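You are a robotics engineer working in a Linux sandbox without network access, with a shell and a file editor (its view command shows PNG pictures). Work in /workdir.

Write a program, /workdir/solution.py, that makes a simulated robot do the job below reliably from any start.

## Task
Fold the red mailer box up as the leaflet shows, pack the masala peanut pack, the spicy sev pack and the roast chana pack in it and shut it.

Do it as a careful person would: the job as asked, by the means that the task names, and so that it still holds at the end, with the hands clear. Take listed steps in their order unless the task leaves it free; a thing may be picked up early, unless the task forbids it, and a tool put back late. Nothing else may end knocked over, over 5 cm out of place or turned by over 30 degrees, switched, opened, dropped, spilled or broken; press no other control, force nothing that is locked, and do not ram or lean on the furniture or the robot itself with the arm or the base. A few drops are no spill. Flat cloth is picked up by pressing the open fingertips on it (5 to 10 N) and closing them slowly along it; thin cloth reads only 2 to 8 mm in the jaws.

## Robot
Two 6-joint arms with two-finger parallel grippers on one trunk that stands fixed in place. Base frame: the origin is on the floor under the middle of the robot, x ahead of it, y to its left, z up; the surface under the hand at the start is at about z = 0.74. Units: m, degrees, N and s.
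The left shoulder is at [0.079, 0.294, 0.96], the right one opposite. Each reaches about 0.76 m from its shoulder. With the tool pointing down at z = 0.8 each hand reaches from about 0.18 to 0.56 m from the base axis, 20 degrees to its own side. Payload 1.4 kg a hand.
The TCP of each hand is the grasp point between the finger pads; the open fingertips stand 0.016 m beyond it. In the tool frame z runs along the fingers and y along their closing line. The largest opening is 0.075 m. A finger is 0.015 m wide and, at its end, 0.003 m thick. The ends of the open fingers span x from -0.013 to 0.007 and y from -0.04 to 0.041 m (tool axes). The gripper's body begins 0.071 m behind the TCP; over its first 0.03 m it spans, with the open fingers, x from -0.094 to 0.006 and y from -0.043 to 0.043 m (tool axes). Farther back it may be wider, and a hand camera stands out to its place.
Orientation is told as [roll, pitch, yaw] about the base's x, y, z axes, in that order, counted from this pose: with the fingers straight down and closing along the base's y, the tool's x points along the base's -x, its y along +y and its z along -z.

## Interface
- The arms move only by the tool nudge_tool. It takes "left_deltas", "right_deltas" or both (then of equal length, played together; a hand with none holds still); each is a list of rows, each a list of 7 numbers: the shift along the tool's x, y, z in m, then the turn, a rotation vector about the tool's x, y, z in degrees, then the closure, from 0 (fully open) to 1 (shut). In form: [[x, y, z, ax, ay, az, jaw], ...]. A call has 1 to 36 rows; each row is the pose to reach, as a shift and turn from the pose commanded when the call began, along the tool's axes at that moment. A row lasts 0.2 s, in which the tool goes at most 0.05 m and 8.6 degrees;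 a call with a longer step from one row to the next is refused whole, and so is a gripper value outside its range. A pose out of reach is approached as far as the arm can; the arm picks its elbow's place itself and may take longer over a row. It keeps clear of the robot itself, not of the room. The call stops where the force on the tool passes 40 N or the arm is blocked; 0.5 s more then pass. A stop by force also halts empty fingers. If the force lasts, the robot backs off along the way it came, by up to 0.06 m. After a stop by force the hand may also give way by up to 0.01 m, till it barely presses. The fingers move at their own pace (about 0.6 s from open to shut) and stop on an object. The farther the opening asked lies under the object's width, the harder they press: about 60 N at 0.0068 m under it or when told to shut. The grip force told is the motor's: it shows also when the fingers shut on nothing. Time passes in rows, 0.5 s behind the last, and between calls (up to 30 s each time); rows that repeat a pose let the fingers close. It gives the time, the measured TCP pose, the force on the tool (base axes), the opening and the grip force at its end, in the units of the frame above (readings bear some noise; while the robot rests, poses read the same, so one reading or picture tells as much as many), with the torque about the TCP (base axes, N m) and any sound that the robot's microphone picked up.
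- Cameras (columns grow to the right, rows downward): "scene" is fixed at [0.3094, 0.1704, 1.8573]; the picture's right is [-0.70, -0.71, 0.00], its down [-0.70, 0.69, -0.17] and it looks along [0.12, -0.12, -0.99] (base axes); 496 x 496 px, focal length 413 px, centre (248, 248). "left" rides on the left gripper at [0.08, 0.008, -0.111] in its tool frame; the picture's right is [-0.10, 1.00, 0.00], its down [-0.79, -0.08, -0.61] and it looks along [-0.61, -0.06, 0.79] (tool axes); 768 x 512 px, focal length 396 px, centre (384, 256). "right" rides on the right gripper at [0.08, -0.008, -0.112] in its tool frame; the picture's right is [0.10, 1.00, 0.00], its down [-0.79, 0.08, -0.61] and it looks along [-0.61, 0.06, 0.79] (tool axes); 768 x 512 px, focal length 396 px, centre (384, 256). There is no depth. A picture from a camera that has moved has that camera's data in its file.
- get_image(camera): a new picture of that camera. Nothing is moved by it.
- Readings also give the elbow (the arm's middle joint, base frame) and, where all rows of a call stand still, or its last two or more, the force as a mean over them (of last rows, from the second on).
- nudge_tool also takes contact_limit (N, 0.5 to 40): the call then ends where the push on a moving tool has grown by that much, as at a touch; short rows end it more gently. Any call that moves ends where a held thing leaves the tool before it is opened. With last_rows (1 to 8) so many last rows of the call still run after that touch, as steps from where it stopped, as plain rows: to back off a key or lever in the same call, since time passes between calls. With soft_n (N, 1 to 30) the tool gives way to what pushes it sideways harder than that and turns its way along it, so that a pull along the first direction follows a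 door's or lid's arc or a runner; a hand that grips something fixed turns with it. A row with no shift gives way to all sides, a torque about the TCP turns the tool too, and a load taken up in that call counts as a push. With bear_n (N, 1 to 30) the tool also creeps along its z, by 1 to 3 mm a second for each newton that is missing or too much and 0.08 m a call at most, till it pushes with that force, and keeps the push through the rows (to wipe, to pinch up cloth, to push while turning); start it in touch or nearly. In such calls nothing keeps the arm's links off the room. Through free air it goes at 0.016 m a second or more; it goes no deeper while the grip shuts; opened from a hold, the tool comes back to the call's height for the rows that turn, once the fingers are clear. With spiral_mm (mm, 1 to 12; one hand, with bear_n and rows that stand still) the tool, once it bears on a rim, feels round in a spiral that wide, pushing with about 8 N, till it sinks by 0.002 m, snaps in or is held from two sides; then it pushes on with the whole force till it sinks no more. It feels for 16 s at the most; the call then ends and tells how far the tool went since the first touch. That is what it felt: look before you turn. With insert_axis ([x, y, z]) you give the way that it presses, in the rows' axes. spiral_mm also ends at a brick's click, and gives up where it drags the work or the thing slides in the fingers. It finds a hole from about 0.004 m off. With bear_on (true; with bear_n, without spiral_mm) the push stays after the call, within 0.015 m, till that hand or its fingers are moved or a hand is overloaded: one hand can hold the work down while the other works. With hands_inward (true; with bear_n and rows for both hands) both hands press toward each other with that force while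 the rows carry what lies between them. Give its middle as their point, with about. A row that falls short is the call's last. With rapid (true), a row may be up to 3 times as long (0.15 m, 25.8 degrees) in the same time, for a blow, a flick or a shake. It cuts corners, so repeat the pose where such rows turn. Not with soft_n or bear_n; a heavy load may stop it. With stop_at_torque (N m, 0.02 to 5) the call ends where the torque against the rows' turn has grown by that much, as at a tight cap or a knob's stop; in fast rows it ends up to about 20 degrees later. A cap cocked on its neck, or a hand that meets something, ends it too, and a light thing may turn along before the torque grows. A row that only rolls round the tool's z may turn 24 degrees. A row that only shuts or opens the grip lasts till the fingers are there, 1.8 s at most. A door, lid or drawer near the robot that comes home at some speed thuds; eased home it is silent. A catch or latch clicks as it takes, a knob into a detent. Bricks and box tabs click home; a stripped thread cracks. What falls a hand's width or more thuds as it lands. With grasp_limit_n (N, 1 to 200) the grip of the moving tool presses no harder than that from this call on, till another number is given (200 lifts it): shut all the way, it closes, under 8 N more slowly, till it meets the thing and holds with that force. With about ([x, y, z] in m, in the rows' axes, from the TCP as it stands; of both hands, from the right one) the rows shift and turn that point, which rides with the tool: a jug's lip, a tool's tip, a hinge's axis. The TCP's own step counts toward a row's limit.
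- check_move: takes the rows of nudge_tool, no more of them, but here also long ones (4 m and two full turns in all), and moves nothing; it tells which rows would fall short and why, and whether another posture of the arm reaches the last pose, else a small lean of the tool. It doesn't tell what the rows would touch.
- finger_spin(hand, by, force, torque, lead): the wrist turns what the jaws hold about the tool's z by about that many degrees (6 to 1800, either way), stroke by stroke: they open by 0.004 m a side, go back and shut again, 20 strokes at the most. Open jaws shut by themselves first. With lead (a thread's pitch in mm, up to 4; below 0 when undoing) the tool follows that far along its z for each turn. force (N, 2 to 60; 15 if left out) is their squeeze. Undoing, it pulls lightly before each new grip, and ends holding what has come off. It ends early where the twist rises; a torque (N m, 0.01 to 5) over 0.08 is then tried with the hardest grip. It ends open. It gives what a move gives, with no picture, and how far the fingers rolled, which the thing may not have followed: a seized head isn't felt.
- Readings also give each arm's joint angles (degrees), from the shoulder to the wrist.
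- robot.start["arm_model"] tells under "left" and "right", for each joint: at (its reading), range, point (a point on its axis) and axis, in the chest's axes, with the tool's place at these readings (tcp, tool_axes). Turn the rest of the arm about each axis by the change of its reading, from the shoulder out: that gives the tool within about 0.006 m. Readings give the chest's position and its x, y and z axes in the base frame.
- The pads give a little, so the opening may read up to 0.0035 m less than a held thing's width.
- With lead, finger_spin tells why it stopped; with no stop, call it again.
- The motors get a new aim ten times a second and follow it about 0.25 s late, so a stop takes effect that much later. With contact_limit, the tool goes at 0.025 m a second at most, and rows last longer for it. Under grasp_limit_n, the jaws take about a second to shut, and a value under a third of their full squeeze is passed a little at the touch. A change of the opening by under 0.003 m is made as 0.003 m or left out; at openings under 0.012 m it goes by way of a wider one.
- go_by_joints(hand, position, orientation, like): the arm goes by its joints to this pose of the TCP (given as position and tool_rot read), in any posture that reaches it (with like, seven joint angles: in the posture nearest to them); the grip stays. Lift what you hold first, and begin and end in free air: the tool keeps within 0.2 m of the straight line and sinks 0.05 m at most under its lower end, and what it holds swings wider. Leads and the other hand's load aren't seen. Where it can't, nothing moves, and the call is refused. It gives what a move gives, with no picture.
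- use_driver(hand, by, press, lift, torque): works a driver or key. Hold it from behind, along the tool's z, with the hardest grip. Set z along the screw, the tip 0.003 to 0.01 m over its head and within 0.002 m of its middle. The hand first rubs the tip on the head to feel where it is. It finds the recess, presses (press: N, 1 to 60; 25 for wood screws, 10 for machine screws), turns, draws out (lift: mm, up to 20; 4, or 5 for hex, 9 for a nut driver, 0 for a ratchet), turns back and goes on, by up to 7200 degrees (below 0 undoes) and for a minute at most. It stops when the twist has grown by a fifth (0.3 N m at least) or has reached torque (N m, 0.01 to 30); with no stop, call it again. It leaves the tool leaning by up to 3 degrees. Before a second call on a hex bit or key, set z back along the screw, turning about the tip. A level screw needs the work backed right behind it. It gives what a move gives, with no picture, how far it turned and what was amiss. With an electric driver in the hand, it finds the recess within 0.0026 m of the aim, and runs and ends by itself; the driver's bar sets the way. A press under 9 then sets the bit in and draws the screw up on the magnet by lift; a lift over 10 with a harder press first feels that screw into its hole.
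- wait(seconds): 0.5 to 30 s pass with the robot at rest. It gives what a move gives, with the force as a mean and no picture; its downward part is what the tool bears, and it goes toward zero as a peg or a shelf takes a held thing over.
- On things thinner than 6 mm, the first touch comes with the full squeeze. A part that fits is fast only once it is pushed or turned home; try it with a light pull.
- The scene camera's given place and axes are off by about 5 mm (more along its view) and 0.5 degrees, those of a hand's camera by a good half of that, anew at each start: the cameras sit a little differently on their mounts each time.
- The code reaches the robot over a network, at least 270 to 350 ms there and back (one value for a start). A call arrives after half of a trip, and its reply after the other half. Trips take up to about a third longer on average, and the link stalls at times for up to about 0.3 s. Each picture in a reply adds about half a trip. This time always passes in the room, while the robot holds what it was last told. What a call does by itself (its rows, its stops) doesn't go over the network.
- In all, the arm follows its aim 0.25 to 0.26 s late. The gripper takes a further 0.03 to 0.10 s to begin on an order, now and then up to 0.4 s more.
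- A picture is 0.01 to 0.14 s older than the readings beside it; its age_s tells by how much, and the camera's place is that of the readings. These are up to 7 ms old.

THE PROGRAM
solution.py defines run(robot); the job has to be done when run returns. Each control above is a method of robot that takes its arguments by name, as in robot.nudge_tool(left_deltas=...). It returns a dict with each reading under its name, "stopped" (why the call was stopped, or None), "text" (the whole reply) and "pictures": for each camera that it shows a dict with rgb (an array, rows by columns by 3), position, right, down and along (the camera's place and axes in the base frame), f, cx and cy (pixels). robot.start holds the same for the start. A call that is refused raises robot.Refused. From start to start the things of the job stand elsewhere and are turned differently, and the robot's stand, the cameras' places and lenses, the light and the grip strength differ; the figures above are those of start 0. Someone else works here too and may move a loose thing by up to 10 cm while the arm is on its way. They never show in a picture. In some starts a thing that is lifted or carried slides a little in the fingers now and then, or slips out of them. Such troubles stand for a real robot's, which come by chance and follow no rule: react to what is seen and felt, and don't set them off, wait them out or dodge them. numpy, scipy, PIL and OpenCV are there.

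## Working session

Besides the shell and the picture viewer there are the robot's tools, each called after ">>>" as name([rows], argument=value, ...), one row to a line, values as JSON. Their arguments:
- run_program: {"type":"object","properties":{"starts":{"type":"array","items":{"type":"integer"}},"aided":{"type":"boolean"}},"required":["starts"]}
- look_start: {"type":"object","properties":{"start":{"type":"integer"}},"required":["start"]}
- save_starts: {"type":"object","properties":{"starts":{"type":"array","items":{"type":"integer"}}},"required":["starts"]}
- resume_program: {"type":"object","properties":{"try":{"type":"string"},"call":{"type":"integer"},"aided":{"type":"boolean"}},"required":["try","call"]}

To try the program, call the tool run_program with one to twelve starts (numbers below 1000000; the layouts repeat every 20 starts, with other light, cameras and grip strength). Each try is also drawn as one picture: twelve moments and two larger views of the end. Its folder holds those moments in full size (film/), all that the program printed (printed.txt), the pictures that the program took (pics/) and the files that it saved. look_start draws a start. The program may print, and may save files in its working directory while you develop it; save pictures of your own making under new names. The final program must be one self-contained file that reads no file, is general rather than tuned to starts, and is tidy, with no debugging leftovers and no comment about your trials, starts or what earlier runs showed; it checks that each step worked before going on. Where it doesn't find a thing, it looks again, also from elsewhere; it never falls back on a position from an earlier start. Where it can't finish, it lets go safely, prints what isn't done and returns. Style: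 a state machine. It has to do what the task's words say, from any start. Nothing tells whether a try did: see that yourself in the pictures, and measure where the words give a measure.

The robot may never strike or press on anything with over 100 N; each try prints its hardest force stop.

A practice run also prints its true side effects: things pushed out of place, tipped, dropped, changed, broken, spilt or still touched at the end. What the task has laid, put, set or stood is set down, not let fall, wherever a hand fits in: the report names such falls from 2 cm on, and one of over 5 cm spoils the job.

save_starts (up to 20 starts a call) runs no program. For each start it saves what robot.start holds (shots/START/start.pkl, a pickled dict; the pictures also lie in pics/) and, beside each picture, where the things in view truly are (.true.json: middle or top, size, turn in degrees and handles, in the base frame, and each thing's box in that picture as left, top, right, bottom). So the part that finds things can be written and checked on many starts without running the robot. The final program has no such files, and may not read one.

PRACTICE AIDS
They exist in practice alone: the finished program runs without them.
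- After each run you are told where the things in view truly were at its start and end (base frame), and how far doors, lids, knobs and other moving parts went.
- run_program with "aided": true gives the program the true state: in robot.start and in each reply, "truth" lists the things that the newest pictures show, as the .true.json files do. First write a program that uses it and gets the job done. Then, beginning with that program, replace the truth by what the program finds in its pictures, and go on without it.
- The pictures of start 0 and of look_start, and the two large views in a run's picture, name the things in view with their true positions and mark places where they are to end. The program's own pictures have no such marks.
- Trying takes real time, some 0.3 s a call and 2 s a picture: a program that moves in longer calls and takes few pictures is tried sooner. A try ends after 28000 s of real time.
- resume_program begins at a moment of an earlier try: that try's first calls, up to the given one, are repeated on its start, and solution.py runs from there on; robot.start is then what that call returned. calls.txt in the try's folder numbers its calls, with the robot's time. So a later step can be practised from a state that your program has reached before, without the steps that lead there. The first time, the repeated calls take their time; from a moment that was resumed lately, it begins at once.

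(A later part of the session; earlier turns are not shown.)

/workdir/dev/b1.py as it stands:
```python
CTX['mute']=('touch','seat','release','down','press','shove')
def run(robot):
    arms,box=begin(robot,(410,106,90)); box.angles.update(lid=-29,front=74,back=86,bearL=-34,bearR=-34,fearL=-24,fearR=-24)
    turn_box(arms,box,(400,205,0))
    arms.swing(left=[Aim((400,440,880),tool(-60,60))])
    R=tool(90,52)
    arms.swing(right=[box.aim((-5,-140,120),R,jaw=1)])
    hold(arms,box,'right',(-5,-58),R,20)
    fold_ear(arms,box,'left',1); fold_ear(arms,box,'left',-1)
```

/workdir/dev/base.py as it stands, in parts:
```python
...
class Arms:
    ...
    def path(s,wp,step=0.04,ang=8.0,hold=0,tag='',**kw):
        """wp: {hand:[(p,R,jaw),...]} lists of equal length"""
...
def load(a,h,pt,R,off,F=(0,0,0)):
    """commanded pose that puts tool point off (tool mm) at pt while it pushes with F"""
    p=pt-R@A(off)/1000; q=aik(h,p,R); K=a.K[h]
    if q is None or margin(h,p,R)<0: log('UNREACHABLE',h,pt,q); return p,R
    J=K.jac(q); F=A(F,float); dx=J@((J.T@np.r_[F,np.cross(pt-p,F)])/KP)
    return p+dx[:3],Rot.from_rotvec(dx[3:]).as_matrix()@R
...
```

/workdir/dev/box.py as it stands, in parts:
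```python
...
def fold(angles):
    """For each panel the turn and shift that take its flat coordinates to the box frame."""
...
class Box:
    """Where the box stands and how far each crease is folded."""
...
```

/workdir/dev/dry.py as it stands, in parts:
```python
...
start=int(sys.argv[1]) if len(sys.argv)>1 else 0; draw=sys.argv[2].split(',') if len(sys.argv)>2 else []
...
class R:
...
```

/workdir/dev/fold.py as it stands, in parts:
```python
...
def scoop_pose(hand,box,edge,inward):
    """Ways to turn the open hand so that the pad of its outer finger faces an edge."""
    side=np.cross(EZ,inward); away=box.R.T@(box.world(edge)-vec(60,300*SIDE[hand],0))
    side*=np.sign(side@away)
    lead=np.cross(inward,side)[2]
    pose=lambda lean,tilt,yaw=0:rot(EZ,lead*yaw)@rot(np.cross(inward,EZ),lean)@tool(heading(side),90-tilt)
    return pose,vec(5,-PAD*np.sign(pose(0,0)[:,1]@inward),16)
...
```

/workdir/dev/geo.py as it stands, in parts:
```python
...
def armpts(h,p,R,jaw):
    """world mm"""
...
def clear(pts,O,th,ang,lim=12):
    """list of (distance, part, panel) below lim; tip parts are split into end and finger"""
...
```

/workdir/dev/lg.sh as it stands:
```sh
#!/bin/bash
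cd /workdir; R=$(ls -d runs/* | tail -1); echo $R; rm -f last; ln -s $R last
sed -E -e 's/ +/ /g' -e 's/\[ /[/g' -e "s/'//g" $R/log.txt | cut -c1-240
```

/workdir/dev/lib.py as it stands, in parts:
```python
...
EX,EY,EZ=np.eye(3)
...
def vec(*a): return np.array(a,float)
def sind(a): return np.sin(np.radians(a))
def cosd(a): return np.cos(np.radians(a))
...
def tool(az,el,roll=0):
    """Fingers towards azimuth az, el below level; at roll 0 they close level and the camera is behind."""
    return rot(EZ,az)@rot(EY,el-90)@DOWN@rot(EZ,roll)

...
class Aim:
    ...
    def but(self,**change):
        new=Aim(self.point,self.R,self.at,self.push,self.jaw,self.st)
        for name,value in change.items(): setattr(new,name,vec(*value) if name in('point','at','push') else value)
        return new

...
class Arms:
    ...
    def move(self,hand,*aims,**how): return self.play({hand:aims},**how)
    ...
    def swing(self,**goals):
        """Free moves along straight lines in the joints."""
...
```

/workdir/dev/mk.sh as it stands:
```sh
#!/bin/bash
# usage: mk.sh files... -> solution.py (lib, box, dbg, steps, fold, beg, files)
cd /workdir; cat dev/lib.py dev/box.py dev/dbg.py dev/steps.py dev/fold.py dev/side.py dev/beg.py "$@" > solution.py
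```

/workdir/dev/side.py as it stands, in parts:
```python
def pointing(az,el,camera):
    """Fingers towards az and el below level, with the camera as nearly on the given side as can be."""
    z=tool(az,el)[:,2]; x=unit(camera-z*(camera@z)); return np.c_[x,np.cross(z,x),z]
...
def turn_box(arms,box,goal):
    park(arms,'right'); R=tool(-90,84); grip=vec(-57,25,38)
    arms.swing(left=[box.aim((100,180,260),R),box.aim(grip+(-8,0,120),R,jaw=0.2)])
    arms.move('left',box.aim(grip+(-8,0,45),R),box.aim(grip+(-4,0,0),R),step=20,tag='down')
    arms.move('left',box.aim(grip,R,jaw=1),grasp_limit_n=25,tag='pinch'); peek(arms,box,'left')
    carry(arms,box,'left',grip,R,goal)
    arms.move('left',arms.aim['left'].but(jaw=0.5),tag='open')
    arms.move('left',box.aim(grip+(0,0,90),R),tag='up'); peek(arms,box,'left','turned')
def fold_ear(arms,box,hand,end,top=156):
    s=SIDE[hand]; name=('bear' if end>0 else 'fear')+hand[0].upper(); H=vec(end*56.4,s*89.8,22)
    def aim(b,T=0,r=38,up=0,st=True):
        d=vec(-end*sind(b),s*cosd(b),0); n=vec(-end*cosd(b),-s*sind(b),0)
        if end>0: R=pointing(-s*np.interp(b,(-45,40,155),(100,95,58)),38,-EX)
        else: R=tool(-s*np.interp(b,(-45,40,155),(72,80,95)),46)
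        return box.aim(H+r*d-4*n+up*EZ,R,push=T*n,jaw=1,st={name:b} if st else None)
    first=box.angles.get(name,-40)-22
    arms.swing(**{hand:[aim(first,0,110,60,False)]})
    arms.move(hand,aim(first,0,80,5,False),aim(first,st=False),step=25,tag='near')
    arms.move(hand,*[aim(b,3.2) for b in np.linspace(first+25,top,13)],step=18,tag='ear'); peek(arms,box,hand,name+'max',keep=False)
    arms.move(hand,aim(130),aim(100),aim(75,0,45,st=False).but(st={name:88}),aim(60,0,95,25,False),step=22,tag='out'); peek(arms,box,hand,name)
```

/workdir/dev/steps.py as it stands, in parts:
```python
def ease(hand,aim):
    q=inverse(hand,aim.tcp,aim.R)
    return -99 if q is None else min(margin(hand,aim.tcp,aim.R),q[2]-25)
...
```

```bash
cd /workdir; cat dev/dry.py dev/geo.py dev/mont.py dev/vis.py; ls runs/051_start0 runs/051_start0/pics | head -80
```

```text
"""mock run: joint margins and clearances of the aims. usage: dry.py [start] [tags to draw]"""
import pickle,sys,os,json,glob,numpy as np,cv2
os.makedirs('/tmp/dry',exist_ok=True); os.chdir('/tmp/dry'); sys.path[:0]=['/workdir','/workdir/dev']; sys.dont_write_bytecode=True
import solution as S, geo as G
from scipy.spatial.transform import Rotation as Rot
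start=int(sys.argv[1]) if len(sys.argv)>1 else 0; draw=sys.argv[2].split(',') if len(sys.argv)>2 else []
LIM=float(os.environ.get('LIM',8)); ims=[]
T={}
for f in glob.glob(f'/workdir/shots/{start}/pics/*.true.json'):
    d=json.load(open(f)); d=d if isinstance(d,list) else d.get('things',d)
    for t in d: T[t['name']]=t
class R:
    def __init__(s):
        s.start=pickle.load(open(f'/workdir/shots/{start}/start.pkl','rb')); s.start['truth']=list(T.values()); s.start['mock']=1
        s.st={'left_grip_force':0,**{k:v for k,v in s.start.items() if k not in('arm_model','pictures')}}
    def go_by_joints(s,**k): return dict(s.st)
    def wait(s,**k): return dict(s.st)
    def get_image(s,camera): return {'pictures':s.start['pictures'],'truth':[]}
def play(self,paths,step=40,bend=8,rest=0,tag='',**o):
    box=S.CTX['box']; self.reading=dict(self.reading); worst={}; mm=(99,); gap=(999,); ch=999
    seq={}
    for h,aims in paths.items():
        seq[h]=[]; a0=self.aim[h]; j0=self.jaw[h]
        for a in aims:
            j=j0 if a.jaw is None else a.jaw; v=S.turn_of(a0.R.T@a.R); n=1 if a.st or tag=='swing' else int(max(1,np.linalg.norm(a.tcp-a0.tcp)/15,np.linalg.norm(v)/10))
            seq[h]+=[(a0.tcp+(a.tcp-a0.tcp)*k/n,a0.R@S.turn(v*k/n),j0+(j-j0)*k/n,a) for k in range(1,n+1)]; a0,j0=a,j
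    for i in range(max(map(len,seq.values()))):
        for h in paths:
            p,Rr,j,a=seq[h][min(i,len(seq[h])-1)]; self.jaw[h]=j; self.aim[h]=a; self.sent[h]=(p,Rr)
            self.reading[h+'_position']=list(p/1000); self.reading[h+'_tool_rot']=list(Rot.from_matrix(Rr@S.DOWN).as_euler('xyz',degrees=True)); self.reading[h+'_grip_width']=max(0.075*(1-j),0.002)
            m=min(S.margin(h,p,Rr),S.margin(h,*self.command(h,a)) if np.allclose(p,a.tcp) else 99)
            if m<mm[0]: mm=(round(m),h[0],S.inverse(h,p,Rr))
            if a.st:
                st=dict(a.st)
                if 'pose' in st: box.place(*st.pop('pose'))
                box.angles.update(st)
        pts={h:G.armpts(h,*self.sent[h],self.jaw[h]) for h in S.HANDS}
        gap=min(gap,G.armgap(pts['left'],pts['right']))
        if any(self.aim[h].push.any() for h in S.HANDS):
            cmd={h:G.armpts(h,*self.command(h,self.aim[h]),self.jaw[h]) if np.allclose(self.sent[h][0],self.aim[h].tcp) else pts[h] for h in S.HANDS}
            gap=min(gap,G.armgap(cmd['left'],cmd['right'])+('cc',))
        for h in S.HANDS:
            if h in paths: ch=min(ch,G.chest(pts[h]))
            for d,part,panel in G.clear(pts[h],box.origin,box.yaw,box.angles,LIM):
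                if part[0]=='f' and int(part[1:])<=16 or (part=='tip' and panel=='table'): continue
                k=(h[0],'f' if part[0]=='f' else part,panel)
                if d<worst.get(k,(99,))[0]: worst[k]=(d,part)
    out=' '.join(f'{k[0]}.{v[1]}-{k[2]}:{v[0]:.0f}' for k,v in sorted(worst.items(),key=lambda x:x[1][0])[:6])
    if mm[0]<6: out+=f' MARGIN{mm}'
    if gap[0]<30: out+=f' GAP{gap}'
    if ch<15: out+=f' CHEST{ch}'
    if out: print(start,tag,out)
    if tag in draw:
        for az,el in ((box.yaw+270,15),(box.yaw+180,15),(180,89)): ims.append(G.preview(box.origin,box.yaw,box.angles,[pts['left'],pts['right']],az,el,label=tag))
    return self.reading
S.Arms.play=play
S.run(R())
if ims:
    while len(ims)%3: ims.append(ims[0]*0)
    cv2.imwrite('/tmp/m.png',np.vstack([np.hstack(ims[i:i+3]) for i in range(0,len(ims),3)]))
"""offline clearance model and preview"""
import sys,pickle,numpy as np,cv2
sys.path.insert(0,'/workdir/dev')
exec(open('/workdir/dev/lib.py').read()); exec(open('/workdir/dev/box.py').read()); A=np.array
def boxpts(x,y,z,s=10):
    g=np.meshgrid(*[np.linspace(a,b,max(2,int(abs(b-a)/s)+1)) for a,b in(x,y,z)],indexing='ij'); P=np.stack(g,-1).reshape(-1,3)
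    return P[np.isin(P[:,0],x)|np.isin(P[:,1],y)|np.isin(P[:,2],z)]
def cyl(a,b,r,s=12):
    a=A(a,float);b=A(b,float);d=b-a;L=np.linalg.norm(d);d/=L;u=np.cross(d,[.3,.5,.8]);u/=np.linalg.norm(u);v=np.cross(d,u)
    return A([a+d*l+r*(u*np.cos(t)+v*np.sin(t)) for l in np.linspace(0,L,max(2,int(L/s)+1)) for t in np.linspace(0,2*np.pi,max(5,int(6.3*r/s)),endpoint=False)])
def _finger():
    P=[]
    for z in np.linspace(16,-58,20):
        lo=np.interp(-z,[-16,58],[-5,-94]); t=np.interp(-z,[-16,45,58],[2.5,24,24])
        for x in np.linspace(lo,6,max(3,int((6-lo)/4))): P+=[(x,0,z),(x,t,z)]
        for y in np.linspace(0,t,max(2,int(t/4)))[1:-1]: P+=[(lo,y,z),(6,y,z)]
    return A(P)
FING=_finger()
BODY=np.vstack([boxpts((-94,6),(-43,43),(-85,-58),7),cyl((-44,0,-85),(-44,0,-195),29),boxpts((-94,-70),(-15,15),(-105,-85))])
def hand(h,jaw):
    w=37.5*(1-jaw); cy=8 if h=='left' else -8
    cam=np.vstack([boxpts((68,100),(cy-15,cy+15),(-132,-103),7),cyl((-15,0,-120),(80,cy,-120),6)])
    return {'tip':np.vstack([FING*[1,s,1]+[0,s*w,0] for s in(1,-1)]),'body':BODY,'cam':cam}
def armpts(h,p,R,jaw):
    """world mm"""
    out={k:p+v@R.T for k,v in hand(h,jaw).items()}
    q=inverse(h,p,R)
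    if q is not None:
        _,_,P,AX=forward(h,q); n=AX[1]; up=AX[4]*SIDE[h]; W=P[4]
        out['wrist']=np.vstack([cyl(W+up*30,W+up*85,29),cyl(P[3]-n*35,P[3]+n*35,33),cyl(P[3],W+up*55,22)])
        out['arm']=np.vstack([cyl(P[2],P[3],38,18),cyl(P[1],P[2],38,18)])
    return out
def pdist(P,poly):
    poly=A(poly,float); a=poly; b=np.roll(poly,-1,0); d=b-a
    t=np.clip(((P[:,None]-a)*d).sum(-1)/np.maximum((d*d).sum(-1),1e-9),0,1); D=np.linalg.norm(P[:,None]-a-t[...,None]*d,axis=-1).min(1)
    c=((a[:,1]>P[:,1:2])!=(b[:,1]>P[:,1:2]))&(P[:,:1]<a[:,0]+(P[:,1:2]-a[:,1])*d[:,0]/np.where(d[:,1]==0,1e-9,d[:,1]))
    return np.where(c.sum(1)%2==1,0,D)
def clear(pts,O,th,ang,lim=12):
    """list of (distance, part, panel) below lim; tip parts are split into end and finger"""
    B=rot([0,0,1],th); T=fold(ang); res=[]
    for k,P in pts.items():
        Q=(P-A(O))@B
        if Q[:,2].min()<lim: res.append((round(Q[:,2].min(),1),k,'table'))
        for n,(R,t) in T.items():
            L=(Q-t)@R; m=np.abs(L[:,2]-1.35)<lim+2
            if not m.any(): continue
            d=np.hypot(pdist(L[m,:2],PANELS[n][2]),np.maximum(np.abs(L[m,2]-1.35)-1.35,0))
            if d.min()<lim:
                kk=k
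                if k=='tip': kk='f%d'%(16-np.tile(FING[:,2],2)[m][d<d.min()+1].min())
                res.append((round(d.min(),1),kk,n))
    return sorted(res)
def armgap(a,b):
    from scipy.spatial import cKDTree
    best=(999,)
    for k,P in a.items():
        t=cKDTree(P)
        for l,Q in b.items(): best=min(best,(round(t.query(Q)[0].min()),k,l))
    return best
def chest(pts):
    P=np.vstack(list(v for k,v in pts.items() if k!='arm'))
    return round(np.hypot(np.maximum(P[:,0]-165,0),np.maximum(np.abs(P[:,2]-900)-20,0)).min())
def preview(O,th,ang,arms,az=200,el=30,S=400,sc=0.75,label=''):
    B=rot([0,0,1],th); v=A([np.cos(np.radians(az))*np.cos(np.radians(el)),np.sin(np.radians(az))*np.cos(np.radians(el)),np.sin(np.radians(el))])
    r=np.cross([0,0,1],v); r/=np.linalg.norm(r); u=np.cross(v,r); c=A(O)+[0,0,90]
    pr=lambda P:np.c_[S/2+sc*(P-c)@r,S/2-sc*(P-c)@u]
    im=np.full((S,S,3),(170,185,150),np.uint8); items=[]
    for n,(R,t) in fold(ang).items():
        P=(np.c_[A(PANELS[n][2]),np.full(len(PANELS[n][2]),1.35)]@R.T+t)@B.T+A(O)
        nn=B@R[:,2]; g=0.55+0.45*abs(nn@A([.3,.4,.86])); items.append((P.mean(0)@v-(500 if P[:,2].max()<750 else 0),P,(50*g,50*g,220*g)))
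    for i,pts in enumerate(arms):
        for k,P in pts.items():
            for p in P: items.append((p@v,p,{'tip':(0,0,0),'cam':(0,160,220)}.get(k,(200,80,0) if i else (90,90,90))))
    for _,P,col in sorted(items,key=lambda x:x[0]):
        if P.ndim==1: cv2.circle(im,tuple(int(x) for x in pr(P[None])[0]),1,col,-1)
        else:
            uv=pr(P).astype(np.int32); cv2.fillPoly(im,[uv],col); cv2.polylines(im,[uv],True,(20,20,90),1)
    cv2.putText(im,label,(3,12),0,0.4,(0,0,0),1); return im
def layouts():
    import json,glob
    L=[]
    for s in range(20):
        for f in glob.glob(f'/workdir/shots/{s}/pics/*.true.json'):
            d=json.load(open(f)); d=d if isinstance(d,list) else d.get('things',d)
            b=[t for t in d if t['name']=='red mailer box']
            if b: L.append((b[0]['centre'][0]*1000,b[0]['centre'][1]*1000,b[0]['yaw']+90)); break
    return L
def ease(h,a):
    q=inverse(h,a.tcp,a.R)
    return -99 if q is None else min(margin(h,a.tcp,a.R),q[2]-20)
def gpts(h,a,jaw=1): return {k:v for k,v in armpts(h,a.tcp,a.R,jaw if a.jaw is None else a.jaw).items()}
def merge(L): return {k:np.vstack([p[k] for p in L if k in p]) for k in('tip','body','cam')}
import sys,pickle,glob,os,numpy as np,cv2
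# usage: mont.py out cols scale files...
out,cols,sc=sys.argv[1],int(sys.argv[2]),float(sys.argv[3])
ims=[]
for f in sys.argv[4:]:
    if f.endswith('.pkl'): im=pickle.load(open(f,'rb'))['pic']['rgb'][:,:,::-1]
    else: im=cv2.imread(f)
    if im.shape[1]==768: im=im[::-1,::-1]
    im=cv2.resize(np.ascontiguousarray(im),None,fx=sc,fy=sc,interpolation=cv2.INTER_AREA if sc<1 else cv2.INTER_CUBIC)
    cv2.putText(im,os.path.basename(f)[:-4],(4,14),0,0.5,(0,255,255),1)
    ims.append(im)
h=max(i.shape[0] for i in ims); w=max(i.shape[1] for i in ims)
rows=(len(ims)+cols-1)//cols
W=np.zeros((rows*h,cols*w,3),np.uint8)
for k,im in enumerate(ims): W[k//cols*h:k//cols*h+im.shape[0],k%cols*w:k%cols*w+im.shape[1]]=im
cv2.imwrite(out,W)
import numpy as np,cv2,pickle
A=np.array
def camof(p): return A(p['position'],float),np.c_[p['right'],p['down'],p['along']],p['f'],p['cx'],p['cy']
def proj(cam,P):
    c,R,f,cx,cy=cam; q=(np.asarray(P)-c)@R
    return np.stack([cx+f*q[...,0]/q[...,2],cy+f*q[...,1]/q[...,2]],-1)
def Rz(d):
    t=np.radians(d); return A([[np.cos(t),-np.sin(t),0],[np.sin(t),np.cos(t),0],[0,0,1]])
def rectify(im,cam,o,th,z=0.7427,X=(-140,300),Y=(-250,250),s=2):
    xs=np.arange(X[1],X[0],-1/s)/1000; ys=np.arange(Y[1],Y[0],-1/s)/1000
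    XX,YY=np.meshgrid(xs,ys,indexing='ij')
    P=np.stack([XX,YY,0*XX],-1)@Rz(th).T+A([o[0],o[1],z])
    uv=proj(cam,P).astype(np.float32)-0.5
    return cv2.remap(im,uv[...,0],uv[...,1],cv2.INTER_CUBIC)
runs/051_start0:
b1_left.pkl
b2_left.pkl
brest_left.pkl
brest_right.pkl
calls.txt
down_left.pkl
film
film.png
flick_left.pkl
frest_right.pkl
fup_right.pkl
lean_right.pkl
log.txt
pics
printed.txt
solution.py
up_right.pkl

runs/051_start0/pics:
026_left.json
026_left.png
040_left.json
040_left.png
047_right.json
047_right.png
051_left.json
051_left.png
066_right.json
066_right.png
071_right.json
071_right.png
073_right.json
073_right.png
076_right.json
076_right.png
080_right.json
080_right.png
089_right.json
089_right.png
093_left.json
093_left.png
095_left.json
095_left.png
099_left.json
099_left.png
101_left.json
101_left.png
103_left.json
103_left.png
108_left.json
108_left.png
109_right.json
109_right.png
```

```bash
cd /workdir; python3 dev/mont.py /tmp/m.png 2 0.8 runs/051_start0/brest_left.pkl runs/051_start0/brest_right.pkl; tail -5 runs/051_start0/calls.txt | cut -c1-200; cat runs/051_start0/printed.txt | head
```

```text
79 152.1 s nudge_tool
80 153.8 s nudge_tool
81 157.0 s nudge_tool
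82 157.3 s get_image
83 157.8 s get_image
```

View /tmp/m.png

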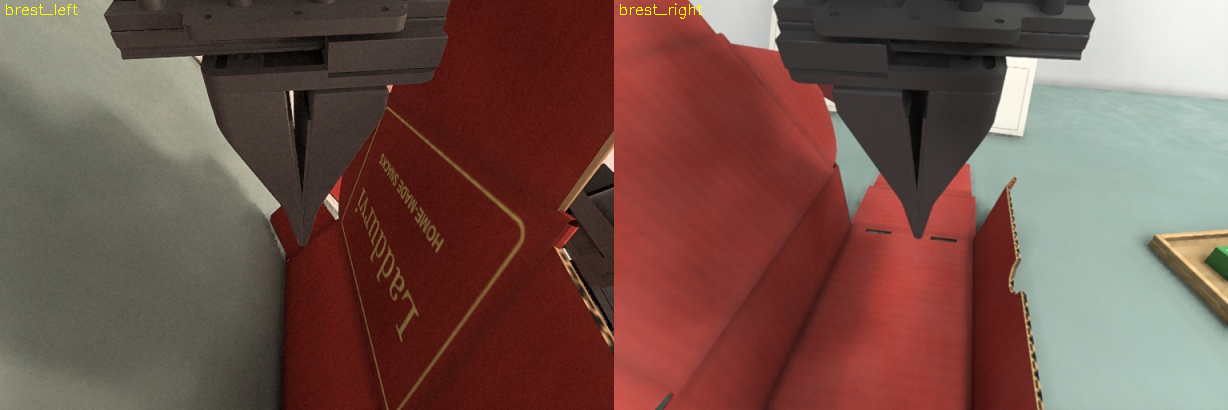

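View /workdir/runs/051_start0/film.png

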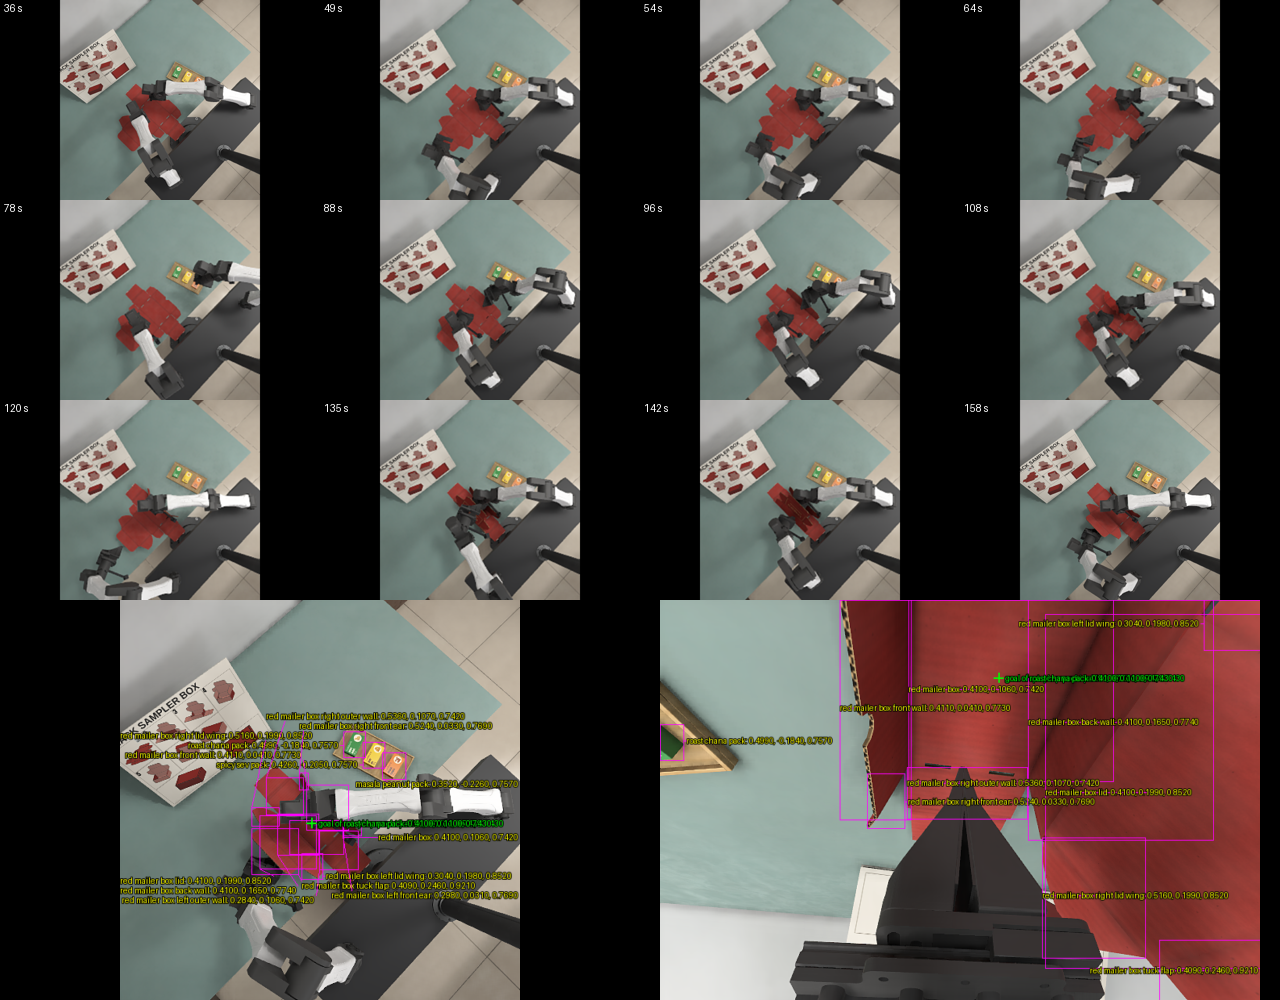

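```bash
cd /workdir; python3 - <<'E'
import re
s=open('dev/side.py').read()
s=s.replace("""    arms.swing(**{hand:[aim(first,0,110,60,False)]})
    arms.move(hand,aim(first,0,80,5,False),aim(first,st=False),step=25,tag='near')""","""    a0=aim(first,st=False); back=lambda d,up:a0.but(point=a0.point+box.R@vec(0,s*d,up))
    arms.swing(**{hand:[back(70,50)]})
    arms.move(hand,back(40,8),a0,step=25,tag='near')""")
open('dev/side.py','w').write(s)
E
dev/mk.sh dev/b1.py; python3 dev/dry.py 0
```

```text
0 pinch l.f31-front:4
0 carry l.f31-front:4
0 open l.f27-front:0Traceback (most recent call last):
  File "/workdir/dev/dry.py", line 57, in <module>
    S.run(R())
    ~~~~~^^^^^
  File "/workdir/solution.py", line 418, in run
    fold_ear(arms,box,'left',1); fold_ear(arms,box,'left',-1)
    ~~~~~~~~^^^^^^^^^^^^^^^^^^^
  File "/workdir/solution.py", line 398, in fold_ear
    arms.swing(**{hand:[back(70,50)]})
    ~~~~~~~~~~^^^^^^^^^^^^^^^^^^^^^^^^
  File "/workdir/solution.py", line 145, in swing
    if q is None: raise Trouble(f'the {hand} hand cannot reach {aim.point.round()}')
                  ^^^^^^^^^^^^^^^^^^^^^^^^^^^^^^^^^^^^^^^^^^^^^^^^^^^^^^^^^^^^^^^^^^
solution.Trouble: the left hand cannot reach [490. 383. 812.]
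```

```bash
cd /workdir; sed -i 's/(400,205,0)/(365,200,0)/' dev/b1.py; sed -i 's/back(70,50)/back(45,45)/; s/back(40,8)/back(30,8)/' dev/side.py; dev/mk.sh dev/b1.py; python3 dev/dry.py 0 ear
```

```text
0 pinch l.f31-front:4
0 carry l.f31-front:4
0 open l.f27-front:0Traceback (most recent call last):
  File "/workdir/dev/dry.py", line 57, in <module>
    S.run(R())
    ~~~~~^^^^^
  File "/workdir/solution.py", line 418, in run
    fold_ear(arms,box,'left',1); fold_ear(arms,box,'left',-1)
    ~~~~~~~~^^^^^^^^^^^^^^^^^^^
  File "/workdir/solution.py", line 398, in fold_ear
    arms.swing(**{hand:[back(45,45)]})
    ~~~~~~~~~~^^^^^^^^^^^^^^^^^^^^^^^^
  File "/workdir/solution.py", line 145, in swing
    if q is None: raise Trouble(f'the {hand} hand cannot reach {aim.point.round()}')
                  ^^^^^^^^^^^^^^^^^^^^^^^^^^^^^^^^^^^^^^^^^^^^^^^^^^^^^^^^^^^^^^^^^^
solution.Trouble: the left hand cannot reach [455. 353. 807.]
```

```bash
cd /workdir; cat > dev/scan.py <<'E'
import sys; sys.path.insert(0,'/workdir/dev')
import geo as G
from geo import *
exec(open('/workdir/dev/steps.py').read()); exec(open('/workdir/dev/fold.py').read()); exec(open('/workdir/dev/side.py').read())
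UP=dict(front=88,back=86,lid=-29)
def clr(h,a,box,ang,jaw=1,lim=10,skip=()):
    out={}
    for d,part,panel in G.clear(armpts(h,a.tcp,a.R,jaw if a.jaw is None else a.jaw),box.origin,box.yaw,ang,lim):
        if (part[0]=='f' and int(part[1:])<=12) or (part=='tip' and panel=='table') or panel in skip: continue
        out[part+'-'+panel]=float(d)
    return out
E
cat > /tmp/s1.py <<'E'
exec(open('/workdir/dev/scan.py').read())
# back-left ear: options of orientation for start (b=-50), mid (40) and end (156)
def earaim(box,s,end,b,R,r=38,z=24):
    H=vec(end*56.4,s*89.8,z); d=vec(-end*sind(b),s*cosd(b),0); n=vec(-end*cosd(b),-s*sind(b),0)
    return box.aim(H+r*d-5*n,R,jaw=1)
for hand,s,pose in (('left',1,(375,170,25)),('right',-1,(385,130,0))):
  box=Box(*pose); n='L' if s>0 else 'R'
  for end in (1,-1):
    name=('bear' if end>0 else 'fear')+n
    for b in (-45,40,100,156):
        best=[]
        for az in range(-130,-29,20):
          for el in (35,45,55,65,75):
            for roll in (-90,-45,0,45,90,180):
                a=earaim(box,s,end,b,tool(az*s,el,roll*s)); m=G.ease(hand,a)
                if m<12: continue
                ang={**UP,'bear'+n:-30,'fear'+n:-24 if end>0 else 0,name:b}
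                if end<0: ang['bear'+n]=88
                c=clr(hand,a,box,ang,lim=15); own=[v for k,v in c.items() if k.endswith(name)]; oth=[v for k,v in c.items() if not k.endswith(name)]
                best.append((min(oth+[15]),min(own+[15]),round(m),az,el,roll))
        best=[x for x in best if x[1]>0.5]; best.sort(key=lambda x:-(min(x[0],10)+min(x[2],25)/10))
        print(hand,name,b,len(best),best[:7])
E
time python3 /tmp/s1.py
```

```text
left bearL -45 2 [(15, 15, 24, -50, 35, -90), (6.9, 15, 13, -30, 35, -90)]
left bearL 40 19 [(15, 15, 53, -110, 55, 180), (15, 15, 33, -90, 35, -90), (9.9, 15, 27, -130, 45, 180), (8.6, 15, 47, -110, 45, 180), (6.0, 15, 36, -110, 35, -90), (4.7, 15, 36, -130, 55, 180), (1.7, 15, 33, -90, 35, -45)]
left bearL 100 27 [(10.3, 15, 31, -90, 35, 0), (14.6, 15, 23, -70, 35, -90), (12.1, 15, 22, -90, 55, 180), (14.0, 15, 19, -50, 55, -90), (15, 0.6, 17, -30, 55, -45), (11.7, 15, 16, -90, 65, 180), (15, 15, 14, -50, 45, -45)]
left bearL 156 19 [(13.3, 15, 26, -70, 55, 45), (11.2, 2.2, 34, -70, 65, 45), (15, 1.6, 41, -30, 75, 90), (15, 15, 24, -50, 55, 45), (15, 15, 18, -70, 45, 45), (14.4, 15, 14, -50, 45, 45), (11.7, 15, 12, -70, 35, 45)]
left fearL -45 2 [(8.9, 15, 39, -130, 35, -90), (-10.6, 15, 41, -130, 35, 180)]
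left fearL 40 8 [(15, 15, 45, -130, 65, 180), (15, 15, 40, -130, 75, 180), (15, 15, 33, -90, 35, -90), (15, 15, 15, -70, 45, -90), (15, 15, 14, -70, 35, -90), (7.2, 15, 40, -130, 45, 180), (-10.6, 15, 30, -130, 35, 180)]
left fearL 100 29 [(10.3, 15, 22, -90, 35, 0), (14.7, 15, 21, -90, 55, 180), (12.9, 15, 15, -90, 65, 180), (11.3, 15, 15, -70, 35, -90), (8.8, 15, 40, -110, 55, 180), (8.7, 15, 37, -110, 65, 180), (10.4, 15, 12, -70, 35, -45)]
left fearL 156 24 [(11.0, 15, 42, -110, 55, -45), (8.9, 1.2, 43, -110, 65, -45), (8.1, 15, 35, -110, 55, 180), (7.2, 15, 38, -110, 45, 180), (6.2, 15, 41, -110, 45, -45), (1.2, 15, 33, -110, 35, -45), (0.6, 1.3, 52, -130, 55, -45)]
right bearR -45 3 [(15, 15, 42, -50, 35, -90), (13.0, 15, 22, -50, 35, 90), (6.9, 15, 26, -30, 35, -90)]
right bearR 40 12 [(15, 15, 38, -90, 35, -90), (15, 15, 24, -110, 55, 180), (8.6, 15, 27, -110, 45, 180), (6.0, 15, 33, -110, 35, -90), (4.7, 15, 20, -130, 55, 180), (1.7, 15, 40, -90, 35, -45), (0.2, 15, 42, -110, 45, -90)]
right bearR 100 36 [(10.3, 15, 44, -90, 35, 0), (15, 15, 33, -90, 35, 45), (15, 15, 30, -90, 45, 45), (14.6, 15, 54, -70, 35, -90), (10.9, 15, 46, -70, 35, 45), (15, 15, 37, -50, 35, -90), (15, 15, 46, -50, 35, -45)]
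right bearR 156 28 [(11.7, 15, 54, -70, 35, 45), (15, 15, 54, -70, 45, 45), (13.3, 15, 52, -70, 55, 45), (11.2, 2.2, 52, -70, 65, 45), (14.4, 15, 63, -50, 45, 45), (15, 15, 72, -50, 55, 45), (15, 15, 51, -30, 35, -45)]
right fearR -45 6 [(10.3, 15, 25, -50, 35, 0), (15, 15, 33, -50, 45, 0), (15, 15, 44, -50, 55, 0), (10.5, 15, 56, -50, 65, 0), (0.5, 15, 34, -130, 35, -90), (-10.6, 15, 35, -130, 35, 180)]
right fearR 40 27 [(15, 15, 25, -130, 55, 0), (14.0, 15, 30, -130, 65, 0), (15, 15, 38, -130, 65, 180), (15, 15, 34, -130, 75, 180), (15, 15, 40, -90, 35, -90), (15, 15, 33, -90, 35, 45), (15, 15, 31, -90, 45, 45)]
right fearR 100 32 [(10.3, 15, 46, -90, 35, 0), (10.3, 15, 36, -90, 35, 45), (11.3, 15, 47, -70, 35, -90), (10.4, 15, 47, -70, 35, -45), (15, 15, 33, -50, 35, -90), (12.7, 15, 40, -50, 35, -45), (15, 15, 35, -50, 45, -90)]
right fearR 156 21 [(11.0, 15, 56, -110, 55, -45), (8.9, 1.2, 47, -110, 65, -45), (6.3, 15, 46, -110, 45, -45), (3.1, 1.3, 32, -130, 55, -45), (1.9, 15, 36, -110, 35, -45), (0.0, 15, 28, -130, 35, -45), (0.0, 15, 27, -130, 45, -90)]
real	0m20.596s
user	0m20.335s
sys	0m0.056s
```

```bash
cd /workdir; python3 - <<'E'
s=open('dev/side.py').read()
s=s.replace("""        if end>0: R=pointing(-s*np.interp(b,(-45,40,155),(100,95,58)),38,-EX)
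        else: R=tool(-s*np.interp(b,(-45,40,155),(72,80,95)),46)""","""        if end>0: R=tool(-s*np.interp(b,(-45,60,155),(88,88,72)),42)
        else: R=tool(-s*np.interp(b,(-45,60,155),(80,85,103)),44)""")
open('dev/side.py','w').write(s)
E
sed -i 's/(365,200,0)/(375,170,25)/' dev/b1.py; sed -i 's/R=tool(90,52)/R=tool(70,55)/' dev/b1.py; dev/mk.sh dev/b1.py; python3 dev/dry.py 0 ear
```

```text
0 pinch l.f31-front:4
0 carry l.f31-front:4
0 open l.f27-front:0
0 near l.f66-wingL:0 l.body-wingL:0 l.f19-bearL:0
0 ear l.body-wingL:0 l.f23-bearL:0 l.f74-wingL:0
0 out l.f23-bearL:0
0 swing  CHEST0
0 near l.f31-fearL:0 MARGIN(0, 'l', array([ -8. ,  -1.2, 174.9, -18.9,  50.2, -53.7])) CHEST0
0 ear l.f23-fearL:0 MARGIN(4, 'l', array([-13.8,   1.2, 170.7, -11.5,  47.5, -62.3])) CHEST2
0 out l.f27-fearL:0
```

```bash
cd /workdir; python3 - <<'E'
s=open('dev/side.py').read()
s=s.replace("""        if end>0: R=tool(-s*np.interp(b,(-45,60,155),(88,88,72)),42)
        else: R=tool(-s*np.interp(b,(-45,60,155),(80,85,103)),44)""","""        if end>0: R=tool(-s*np.interp(b,(-45,20,155),(70,80,72)),np.interp(b,(20,155),(34,44)),s*np.interp(b,(10,120),(-75,0)))
        else: R=tool(-s*np.interp(b,(-45,60,155),(88,95,105)),44)""")
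open('dev/side.py','w').write(s)
E
sed -i 's/(375,170,25)/(395,170,12)/' dev/b1.py; sed -i 's/R=tool(70,55)/R=tool(78,55)/' dev/b1.py; dev/mk.sh dev/b1.py; python3 dev/dry.py 0 ear
```

```text
0 pinch l.f31-front:4
0 carry l.f31-front:4
0 open l.f27-front:0
0 near l.f19-bearL:0 l.body-wingL:8
0 ear l.f23-bearL:0 l.body-wingL:3 l.f66-wingL:7
0 out l.f23-bearL:0 l.body-wingL:7
0 near l.f31-fearL:0
0 ear l.f23-fearL:0
0 out l.f23-fearL:0
```

>>> resume_program(try="051_start0", call=83, aided=true)

```text
start 0: the program crashed; ended at 181 s after 12 calls; force stops 0; side effects: none; picture: runs/052_start0/film.png
truly, at the start (base frame, m): red mailer box middle [0.424, 0.196, 0.741], turned -102.0 degrees; masala peanut pack middle [0.352, -0.226, 0.757], turned -77.0 degrees; red mailer box inside top [0.427, 0.195, 0.743], turned -102.0 degrees; spicy sev pack middle [0.426, -0.205, 0.757], turned -74.0 degrees; roast chana pack middle [0.499, -0.184, 0.757], turned -71.0 degrees; red mailer box front wall middle [0.337, 0.214, 0.741], turned to 0.0 degrees (shut 90.0, open 0.0); red mailer box right front ear middle [0.314, 0.101, 0.741], turned to -0.0 degrees (shut 90.0, open 0.0); red mailer box right outer wall middle [0.398, 0.072, 0.741], turned to -0.0 degrees (shut 90.0, open 0.0); red mailer box left front ear middle [0.361, 0.326, 0.741], turned to -0.0 degrees (shut 90.0, open 0.0); red mailer box right wall top middle [0.391, 0.037, 0.741], turned to 0.0 degrees (shut 90.0, open 0.0); red mailer box back wall middle [0.511, 0.178, 0.741], turned to -0.0 degrees (shut 90.0, open 0.0); red mailer box left outer wall middle [0.449, 0.319, 0.741], turned to -0.0 degrees (shut 90.0, open 0.0); red mailer box right back ear middle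 [0.486, 0.065, 0.741], turned to 0.0 degrees (shut 90.0, open 0.0); red mailer box right inner wall middle [0.384, 0.003, 0.741], turned to 0.0 degrees (shut 90.0, open 0.0); red mailer box left wall top middle [0.456, 0.354, 0.741], turned to 0.0 degrees (shut 90.0, open 0.0); red mailer box left back ear middle [0.533, 0.291, 0.741], turned to 0.0 degrees (shut 90.0, open 0.0)
truly, at the end (base frame, m): red mailer box middle [0.396, 0.326, 0.742], turned -28.0 degrees; masala peanut pack middle [0.352, -0.226, 0.757], turned -77.0 degrees; red mailer box inside top [0.398, 0.329, 0.743], turned -28.0 degrees; spicy sev pack middle [0.426, -0.205, 0.757], turned -74.0 degrees; roast chana pack middle [0.499, -0.184, 0.757], turned -71.0 degrees; red mailer box left lid wing middle [0.351, 0.468, 0.849], turned to 0.0 degrees (shut 90.0, open 0.0); red mailer box lid middle [0.445, 0.418, 0.848], turned to -26.2 degrees (shut 90.0, open 0.0); red mailer box tuck flap middle [0.469, 0.463, 0.914], turned to -0.5 degrees (shut 90.0, open 0.0); red mailer box back wall middle [0.426, 0.382, 0.774], turned to 78.3 degrees (shut 90.0, open 0.0); red mailer box left back ear middle [0.332, 0.445, 0.77], turned to -29.0 degrees (shut 90.0, open 0.0); red mailer box right lid wing middle [0.538, 0.368, 0.849], turned to 0.6 degrees (shut 90.0, open 0.0); red mailer box left outer wall middle [0.285, 0.385, 0.742], turned to 0.0 degrees (shut 90.0, open 0.0); red mailer box right back ear middle [0.53, 0.339, 0.77], turned to -29.0 degrees (shut 90.0, open 0.0); red mailer box left wall top middle [0.253, 0.402, 0.742], turned to -0.0 degrees (shut 90.0, open 0.0); red mailer box front wall middle [0.365, 0.269, 0.774], turned to 75.1 degrees (shut 90.0, open 0.0); pack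 tray middle [0.426, -0.205, 0.747], turned -74.0 degrees
truly, parts that move: red mailer box front wall turns from 90 (shut) to 0 (open) degrees: 0 at the start, 0 to 154.5 on the way, 75.1 at the end; red mailer box right front ear turns from 90 (shut) to 0 (open) degrees: -0 at the start, -54.1 to 0.1 on the way, -24.1 at the end; red mailer box right outer wall turns from 90 (shut) to 0 (open) degrees: -0 at the start, -0 to 0.8 on the way, -0 at the end; red mailer box left front ear turns from 90 (shut) to 0 (open) degrees: -0 at the start, -54.1 to 0.1 on the way, -26.2 at the end; red mailer box right wall top turns from 90 (shut) to 0 (open) degrees: 0 at the start, 0 to 0.1 on the way, 0.1 at the end; red mailer box back wall turns from 90 (shut) to 0 (open) degrees: -0 at the start, -0 to 156.5 on the way, 78.3 at the end; red mailer box left outer wall turns from 90 (shut) to 0 (open) degrees: -0 at the start, -0 to 1.4 on the way, 0 at the end; red mailer box right back ear turns from 90 (shut) to 0 (open) degrees: 0 at the start, -64.2 to 0.2 on the way, -29 at the end
Traceback (most recent call last):
  File "solution.py", line 416, in run
    arms.swing(right=[box.aim((-5,-140,120),R,jaw=1)])
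    ~~~~~~~~~~^^^^^^^^^^^^^^^^^^^^^^^^^^^^^^^^^^^^^^^^
  File "solution.py", line 145, in swing
    if q is None: raise Trouble(f'the {hand} hand cannot reach {aim.point.round()}')
                  ^^^^^^^^^^^^^^^^^^^^^^^^^^^^^^^^^^^^^^^^^^^^^^^^^^^^^^^^^^^^^^^^^^
<run_path>.Trouble: the right hand cannot reach [522.  91. 860.]
```

```bash
cd /workdir; dev/lg.sh
```

```text
runs/052_start0
settle left [-0.2 -0.3 -0.2] 159.0
settle right [0.8 -0.7 0.7] 160.0
t171 pinch l at[-56.6 25.8 36.8] e[0.4 0.8 -1.2] F[0. -0.1 0.5] w20.4
 SEE {front: 75.1, back: 87.0, fearL: -24.1, lid: -23.6, bearL: -33.7, fearR: -24.1, bearR: -33.7} ([0.4, 0.079, 0.742], 100.0, 0)
t176 carry l at[112.8 47. 36. ] e[-0.7 0. -2. ] F[-0.1 0.1 1. ] w0.0
t177 open l at[-57.8 24.6 35.8] e[-0.8 -0.4 -2.2] F[-0. 0. 1.4] w38.0
t178 up l at[-59.8 26. 125.5] e[-2.8 1. -2.5] F[-0. 0. 1.5] w38.0
 SEE turned {lid: -23.8, bearL: -33.7, back: 80.4, front: 75.1, fearL: -26.2, wingR: 0.6} ([0.387, 0.127, 0.742], 77.0, 0)
```

```bash
cd /workdir; python3 - <<'E'
s=open('dev/dry.py').read()
s=s.replace("        s.st={'left_grip_force'","        if os.environ.get('FROM'): s.start.update({k:v for k,v in pickle.load(open('/workdir/runs/'+os.environ['FROM'],'rb'))['read'].items() if k!='truth'})\n        s.st={'left_grip_force'")
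open('dev/dry.py','w').write(s)
E
dev/mk.sh dev/b1.py; FROM=051_start0/brest_right.pkl python3 dev/dry.py 0 | head -3
python3 - <<'E'
s=open('/workdir/dev/side.py').read()
s=s.replace("arms.swing(left=[box.aim((100,180,260),R),box.aim(grip+(-8,0,120),R,jaw=0.2)])","arms.swing(left=[box.aim((260,20,240),scoop_pose('left',box,vec(100,20,0),-EX)[0](30,20)),box.aim((100,25,290),R),box.aim(grip+(-8,0,200),R),box.aim(grip+(-8,0,120),R,jaw=0.2)])")
s=s.replace("grasp_limit_n=25,tag='pinch')","grasp_limit_n=25,rest=4,tag='pinch')")
open('/workdir/dev/side.py','w').write(s)
E
dev/mk.sh dev/b1.py; FROM=051_start0/brest_right.pkl python3 dev/dry.py 0
```

```text
0 swing l.body-tuck:0 l.f50-lid:0 l.f74-tuck:0
0 pinch l.f31-front:4
0 carry l.f31-front:4
0 swing  MARGIN(-2, 'l', array([15. , 21.5, 62.9, 89.8, 91.6, 15. ]))
0 pinch l.f31-front:4
0 carry l.f31-front:4
0 open l.f27-front:0
0 near l.f19-bearL:0 l.body-wingL:8
0 ear l.f23-bearL:0 l.body-wingL:3 l.f66-wingL:7
0 out l.f23-bearL:0 l.body-wingL:7
0 near l.f31-fearL:0
0 ear l.f23-fearL:0
0 out l.f23-fearL:0
```

```bash
cd /workdir; sed -i 's/box.aim((100,25,290),R),box.aim(grip+(-8,0,200),R)/box.aim((130,0,260),tool(-90,60)),box.aim(grip+(10,0,190),tool(-90,70))/' dev/side.py; dev/mk.sh dev/b1.py; FROM=051_start0/brest_right.pkl python3 dev/dry.py 0 | head -3
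```

```text
0 pinch l.f31-front:4
0 carry l.f31-front:4
0 open l.f27-front:0
```

>>> resume_program(try="051_start0", call=83, aided=true)

```text
start 0: the program ran to its end; ended at 217 s after 28 calls; force stops 0; side effects: gift is still touched; picture: runs/053_start0/film.png
truly, at the start (base frame, m): red mailer box middle [0.424, 0.196, 0.741], turned -102.0 degrees; masala peanut pack middle [0.352, -0.226, 0.757], turned -77.0 degrees; red mailer box inside top [0.427, 0.195, 0.743], turned -102.0 degrees; spicy sev pack middle [0.426, -0.205, 0.757], turned -74.0 degrees; roast chana pack middle [0.499, -0.184, 0.757], turned -71.0 degrees; red mailer box front wall middle [0.337, 0.214, 0.741], turned to 0.0 degrees (shut 90.0, open 0.0); red mailer box right front ear middle [0.314, 0.101, 0.741], turned to -0.0 degrees (shut 90.0, open 0.0); red mailer box right outer wall middle [0.398, 0.072, 0.741], turned to -0.0 degrees (shut 90.0, open 0.0); red mailer box left front ear middle [0.361, 0.326, 0.741], turned to -0.0 degrees (shut 90.0, open 0.0); red mailer box right wall top middle [0.391, 0.037, 0.741], turned to 0.0 degrees (shut 90.0, open 0.0); red mailer box back wall middle [0.511, 0.178, 0.741], turned to -0.0 degrees (shut 90.0, open 0.0); red mailer box left outer wall middle [0.449, 0.319, 0.741], turned to -0.0 degrees (shut 90.0, open 0.0); red mailer box right back ear middle [0.486, 0.065, 0.741], turned to 0.0 degrees (shut 90.0, open 0.0); red mailer box right inner wall middle [0.384, 0.003, 0.741], turned to 0.0 degrees (shut 90.0, open 0.0); red mailer box left wall top middle [0.456, 0.354, 0.741], turned to 0.0 degrees (shut 90.0, open 0.0); red mailer box left back ear middle [0.533, 0.291, 0.741],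 turned to 0.0 degrees (shut 90.0, open 0.0)
truly, at the end (base frame, m): red mailer box middle [0.394, 0.177, 0.741], turned -76.0 degrees; masala peanut pack middle [0.352, -0.226, 0.757], turned -77.0 degrees; red mailer box inside top [0.398, 0.178, 0.743], turned -76.0 degrees; spicy sev pack middle [0.426, -0.205, 0.757], turned -74.0 degrees; roast chana pack middle [0.499, -0.184, 0.757], turned -71.0 degrees; red mailer box left wall top middle [0.355, 0.333, 0.742], turned to 0.0 degrees (shut 90.0, open 0.0); red mailer box right outer wall middle [0.425, 0.054, 0.742], turned to 0.2 degrees (shut 90.0, open 0.0); red mailer box left outer wall middle [0.364, 0.299, 0.741], turned to -0.0 degrees (shut 90.0, open 0.0); red mailer box left back ear middle [0.44, 0.302, 0.77], turned to -34.1 degrees (shut 90.0, open 0.0); red mailer box left inner wall middle [0.346, 0.368, 0.742], turned to -0.0 degrees (shut 90.0, open 0.0); red mailer box right front ear middle [0.35, 0.049, 0.769], turned to -25.4 degrees (shut 90.0, open 0.0); red mailer box front wall middle [0.333, 0.161, 0.773], turned to 77.1 degrees (shut 90.0, open 0.0); red mailer box left front ear middle [0.335, 0.254, 0.777], turned to 90.7 degrees (shut 90.0, open 0.0); red mailer box right back ear middle [0.495, 0.088, 0.77], turned to -33.7 degrees (shut 90.0, open 0.0); red mailer box back wall middle [0.454, 0.192, 0.774], turned to 80.5 degrees (shut 90.0, open 0.0); red mailer box right wall top middle [0.434, 0.02, 0.742], turned to 0.1 degrees (shut 90.0, open 0.0)
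truly, parts that move: red mailer box front wall turns from 90 (shut) to 0 (open) degrees: 0 at the start, 0 to 90.7 on the way, 77.1 at the end; red mailer box right front ear turns from 90 (shut) to 0 (open) degrees: -0 at the start, -25.4 to -0 on the way, -25.4 at the end; red mailer box right outer wall turns from 90 (shut) to 0 (open) degrees: -0 at the start, -0 to 0.2 on the way, 0.2 at the end; red mailer box left front ear turns from 90 (shut) to 0 (open) degrees: -0 at the start, -25.5 to 171.6 on the way, 90.7 at the end; red mailer box right wall top turns from 90 (shut) to 0 (open) degrees: 0 at the start, 0 to 0.1 on the way, 0.1 at the end; red mailer box back wall turns from 90 (shut) to 0 (open) degrees: -0 at the start, -0 to 85.8 on the way, 80.5 at the end; red mailer box left outer wall turns from 90 (shut) to 0 (open) degrees: -0 at the start, -0 to 0.1 on the way, -0 at the end; red mailer box right back ear turns from 90 (shut) to 0 (open) degrees: 0 at the start, -33.7 to 0 on the way, -33.7 at the end
```

```bash
cd /workdir; dev/lg.sh
```

```text
runs/053_start0
settle left [-0.2 -0.3 -0.2] 159.0
settle right [-0.1 -0.1 0.2] 160.0
t171 pinch l at[-56.8 25.8 36.5] e[0.2 0.8 -1.5] F[0. -0. 0.7] w31.4
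 SEE {front: 78.7, fearL: -25.4, back: 84.6, fearR: -25.3, lid: -29.2, bearR: -33.7} ([0.41, 0.11, 0.742], 90.0, 0)
t176 carry l at[73.2 76.5 36.9] e[0.6 0.6 -1.1] F[-0.3 -0.1 0.4] w2.4
t178 open l at[-57.6 25.6 36.5] e[-0.6 0.6 -1.5] F[0. -0.3 0.7] w37.4
t179 up l at[-58.6 26.6 125.9] e[-1.6 1.6 -2.1] F[-0.2 -0.2 1.1] w37.4
 SEE turned {front: 88.4, fearL: -25.5, back: 81.2, lid: -28.9, fearR: -25.4, wingR: 0.6, tuck: -1.1} ([0.392, 0.176, 0.741], 15.0, 0)
t197 near l at[91. 111.3 22.9] e[0.8 3.6 0.9] F[1. -2.1 -1.2] w0.0
t202 ear l at[60. 52.6 35.4] e[22.8 -4.1 13.4] F[0.6 -0.6 -1.4] w0.0
 SEE bearLmax {bearL: -34.1, back: 80.6, fearR: -25.4, front: 88.3, lid: -28.6, fearL: -25.5} ([0.393, 0.177, 0.741], 15.0, 0)
t205 out l at[-24.9 140.6 45.7] e[-1.1 -0.2 -1.3] F[0.3 0.6 1.1] w0.0
 SEE bearL {fearL: -25.5, fearR: -25.4, front: 88.3, back: 80.6, bearL: -34.1} ([0.393, 0.177, 0.741], 15.0, 0)
t210 near l at[-92.9 113.9 21.1] e[-5.8 1.4 -0.9] F[1. -1.1 -1. ] w0.0
t213 ear l at[-53.6 54.9 21.7] e[-16.3 -1.8 -0.3] F[-1.1 -0.2 0.2] w0.0
 SEE fearLmax {fearL: 171.6, front: 77.1, fearR: -25.4, back: 80.5, wingR: 0.6} ([0.394, 0.177, 0.741], 14.0, 0)
t216 out l at[22.6 140.4 47.6] e[-1.3 -0.4 0.6] F[-0.2 0. -0.1] w0.0
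 SEE fearL {bearL: -34.1, fearR: -25.4, front: 77.1, fearL: 90.7, back: 80.5} ([0.394, 0.177, 0.741], 14.0, 0)
```

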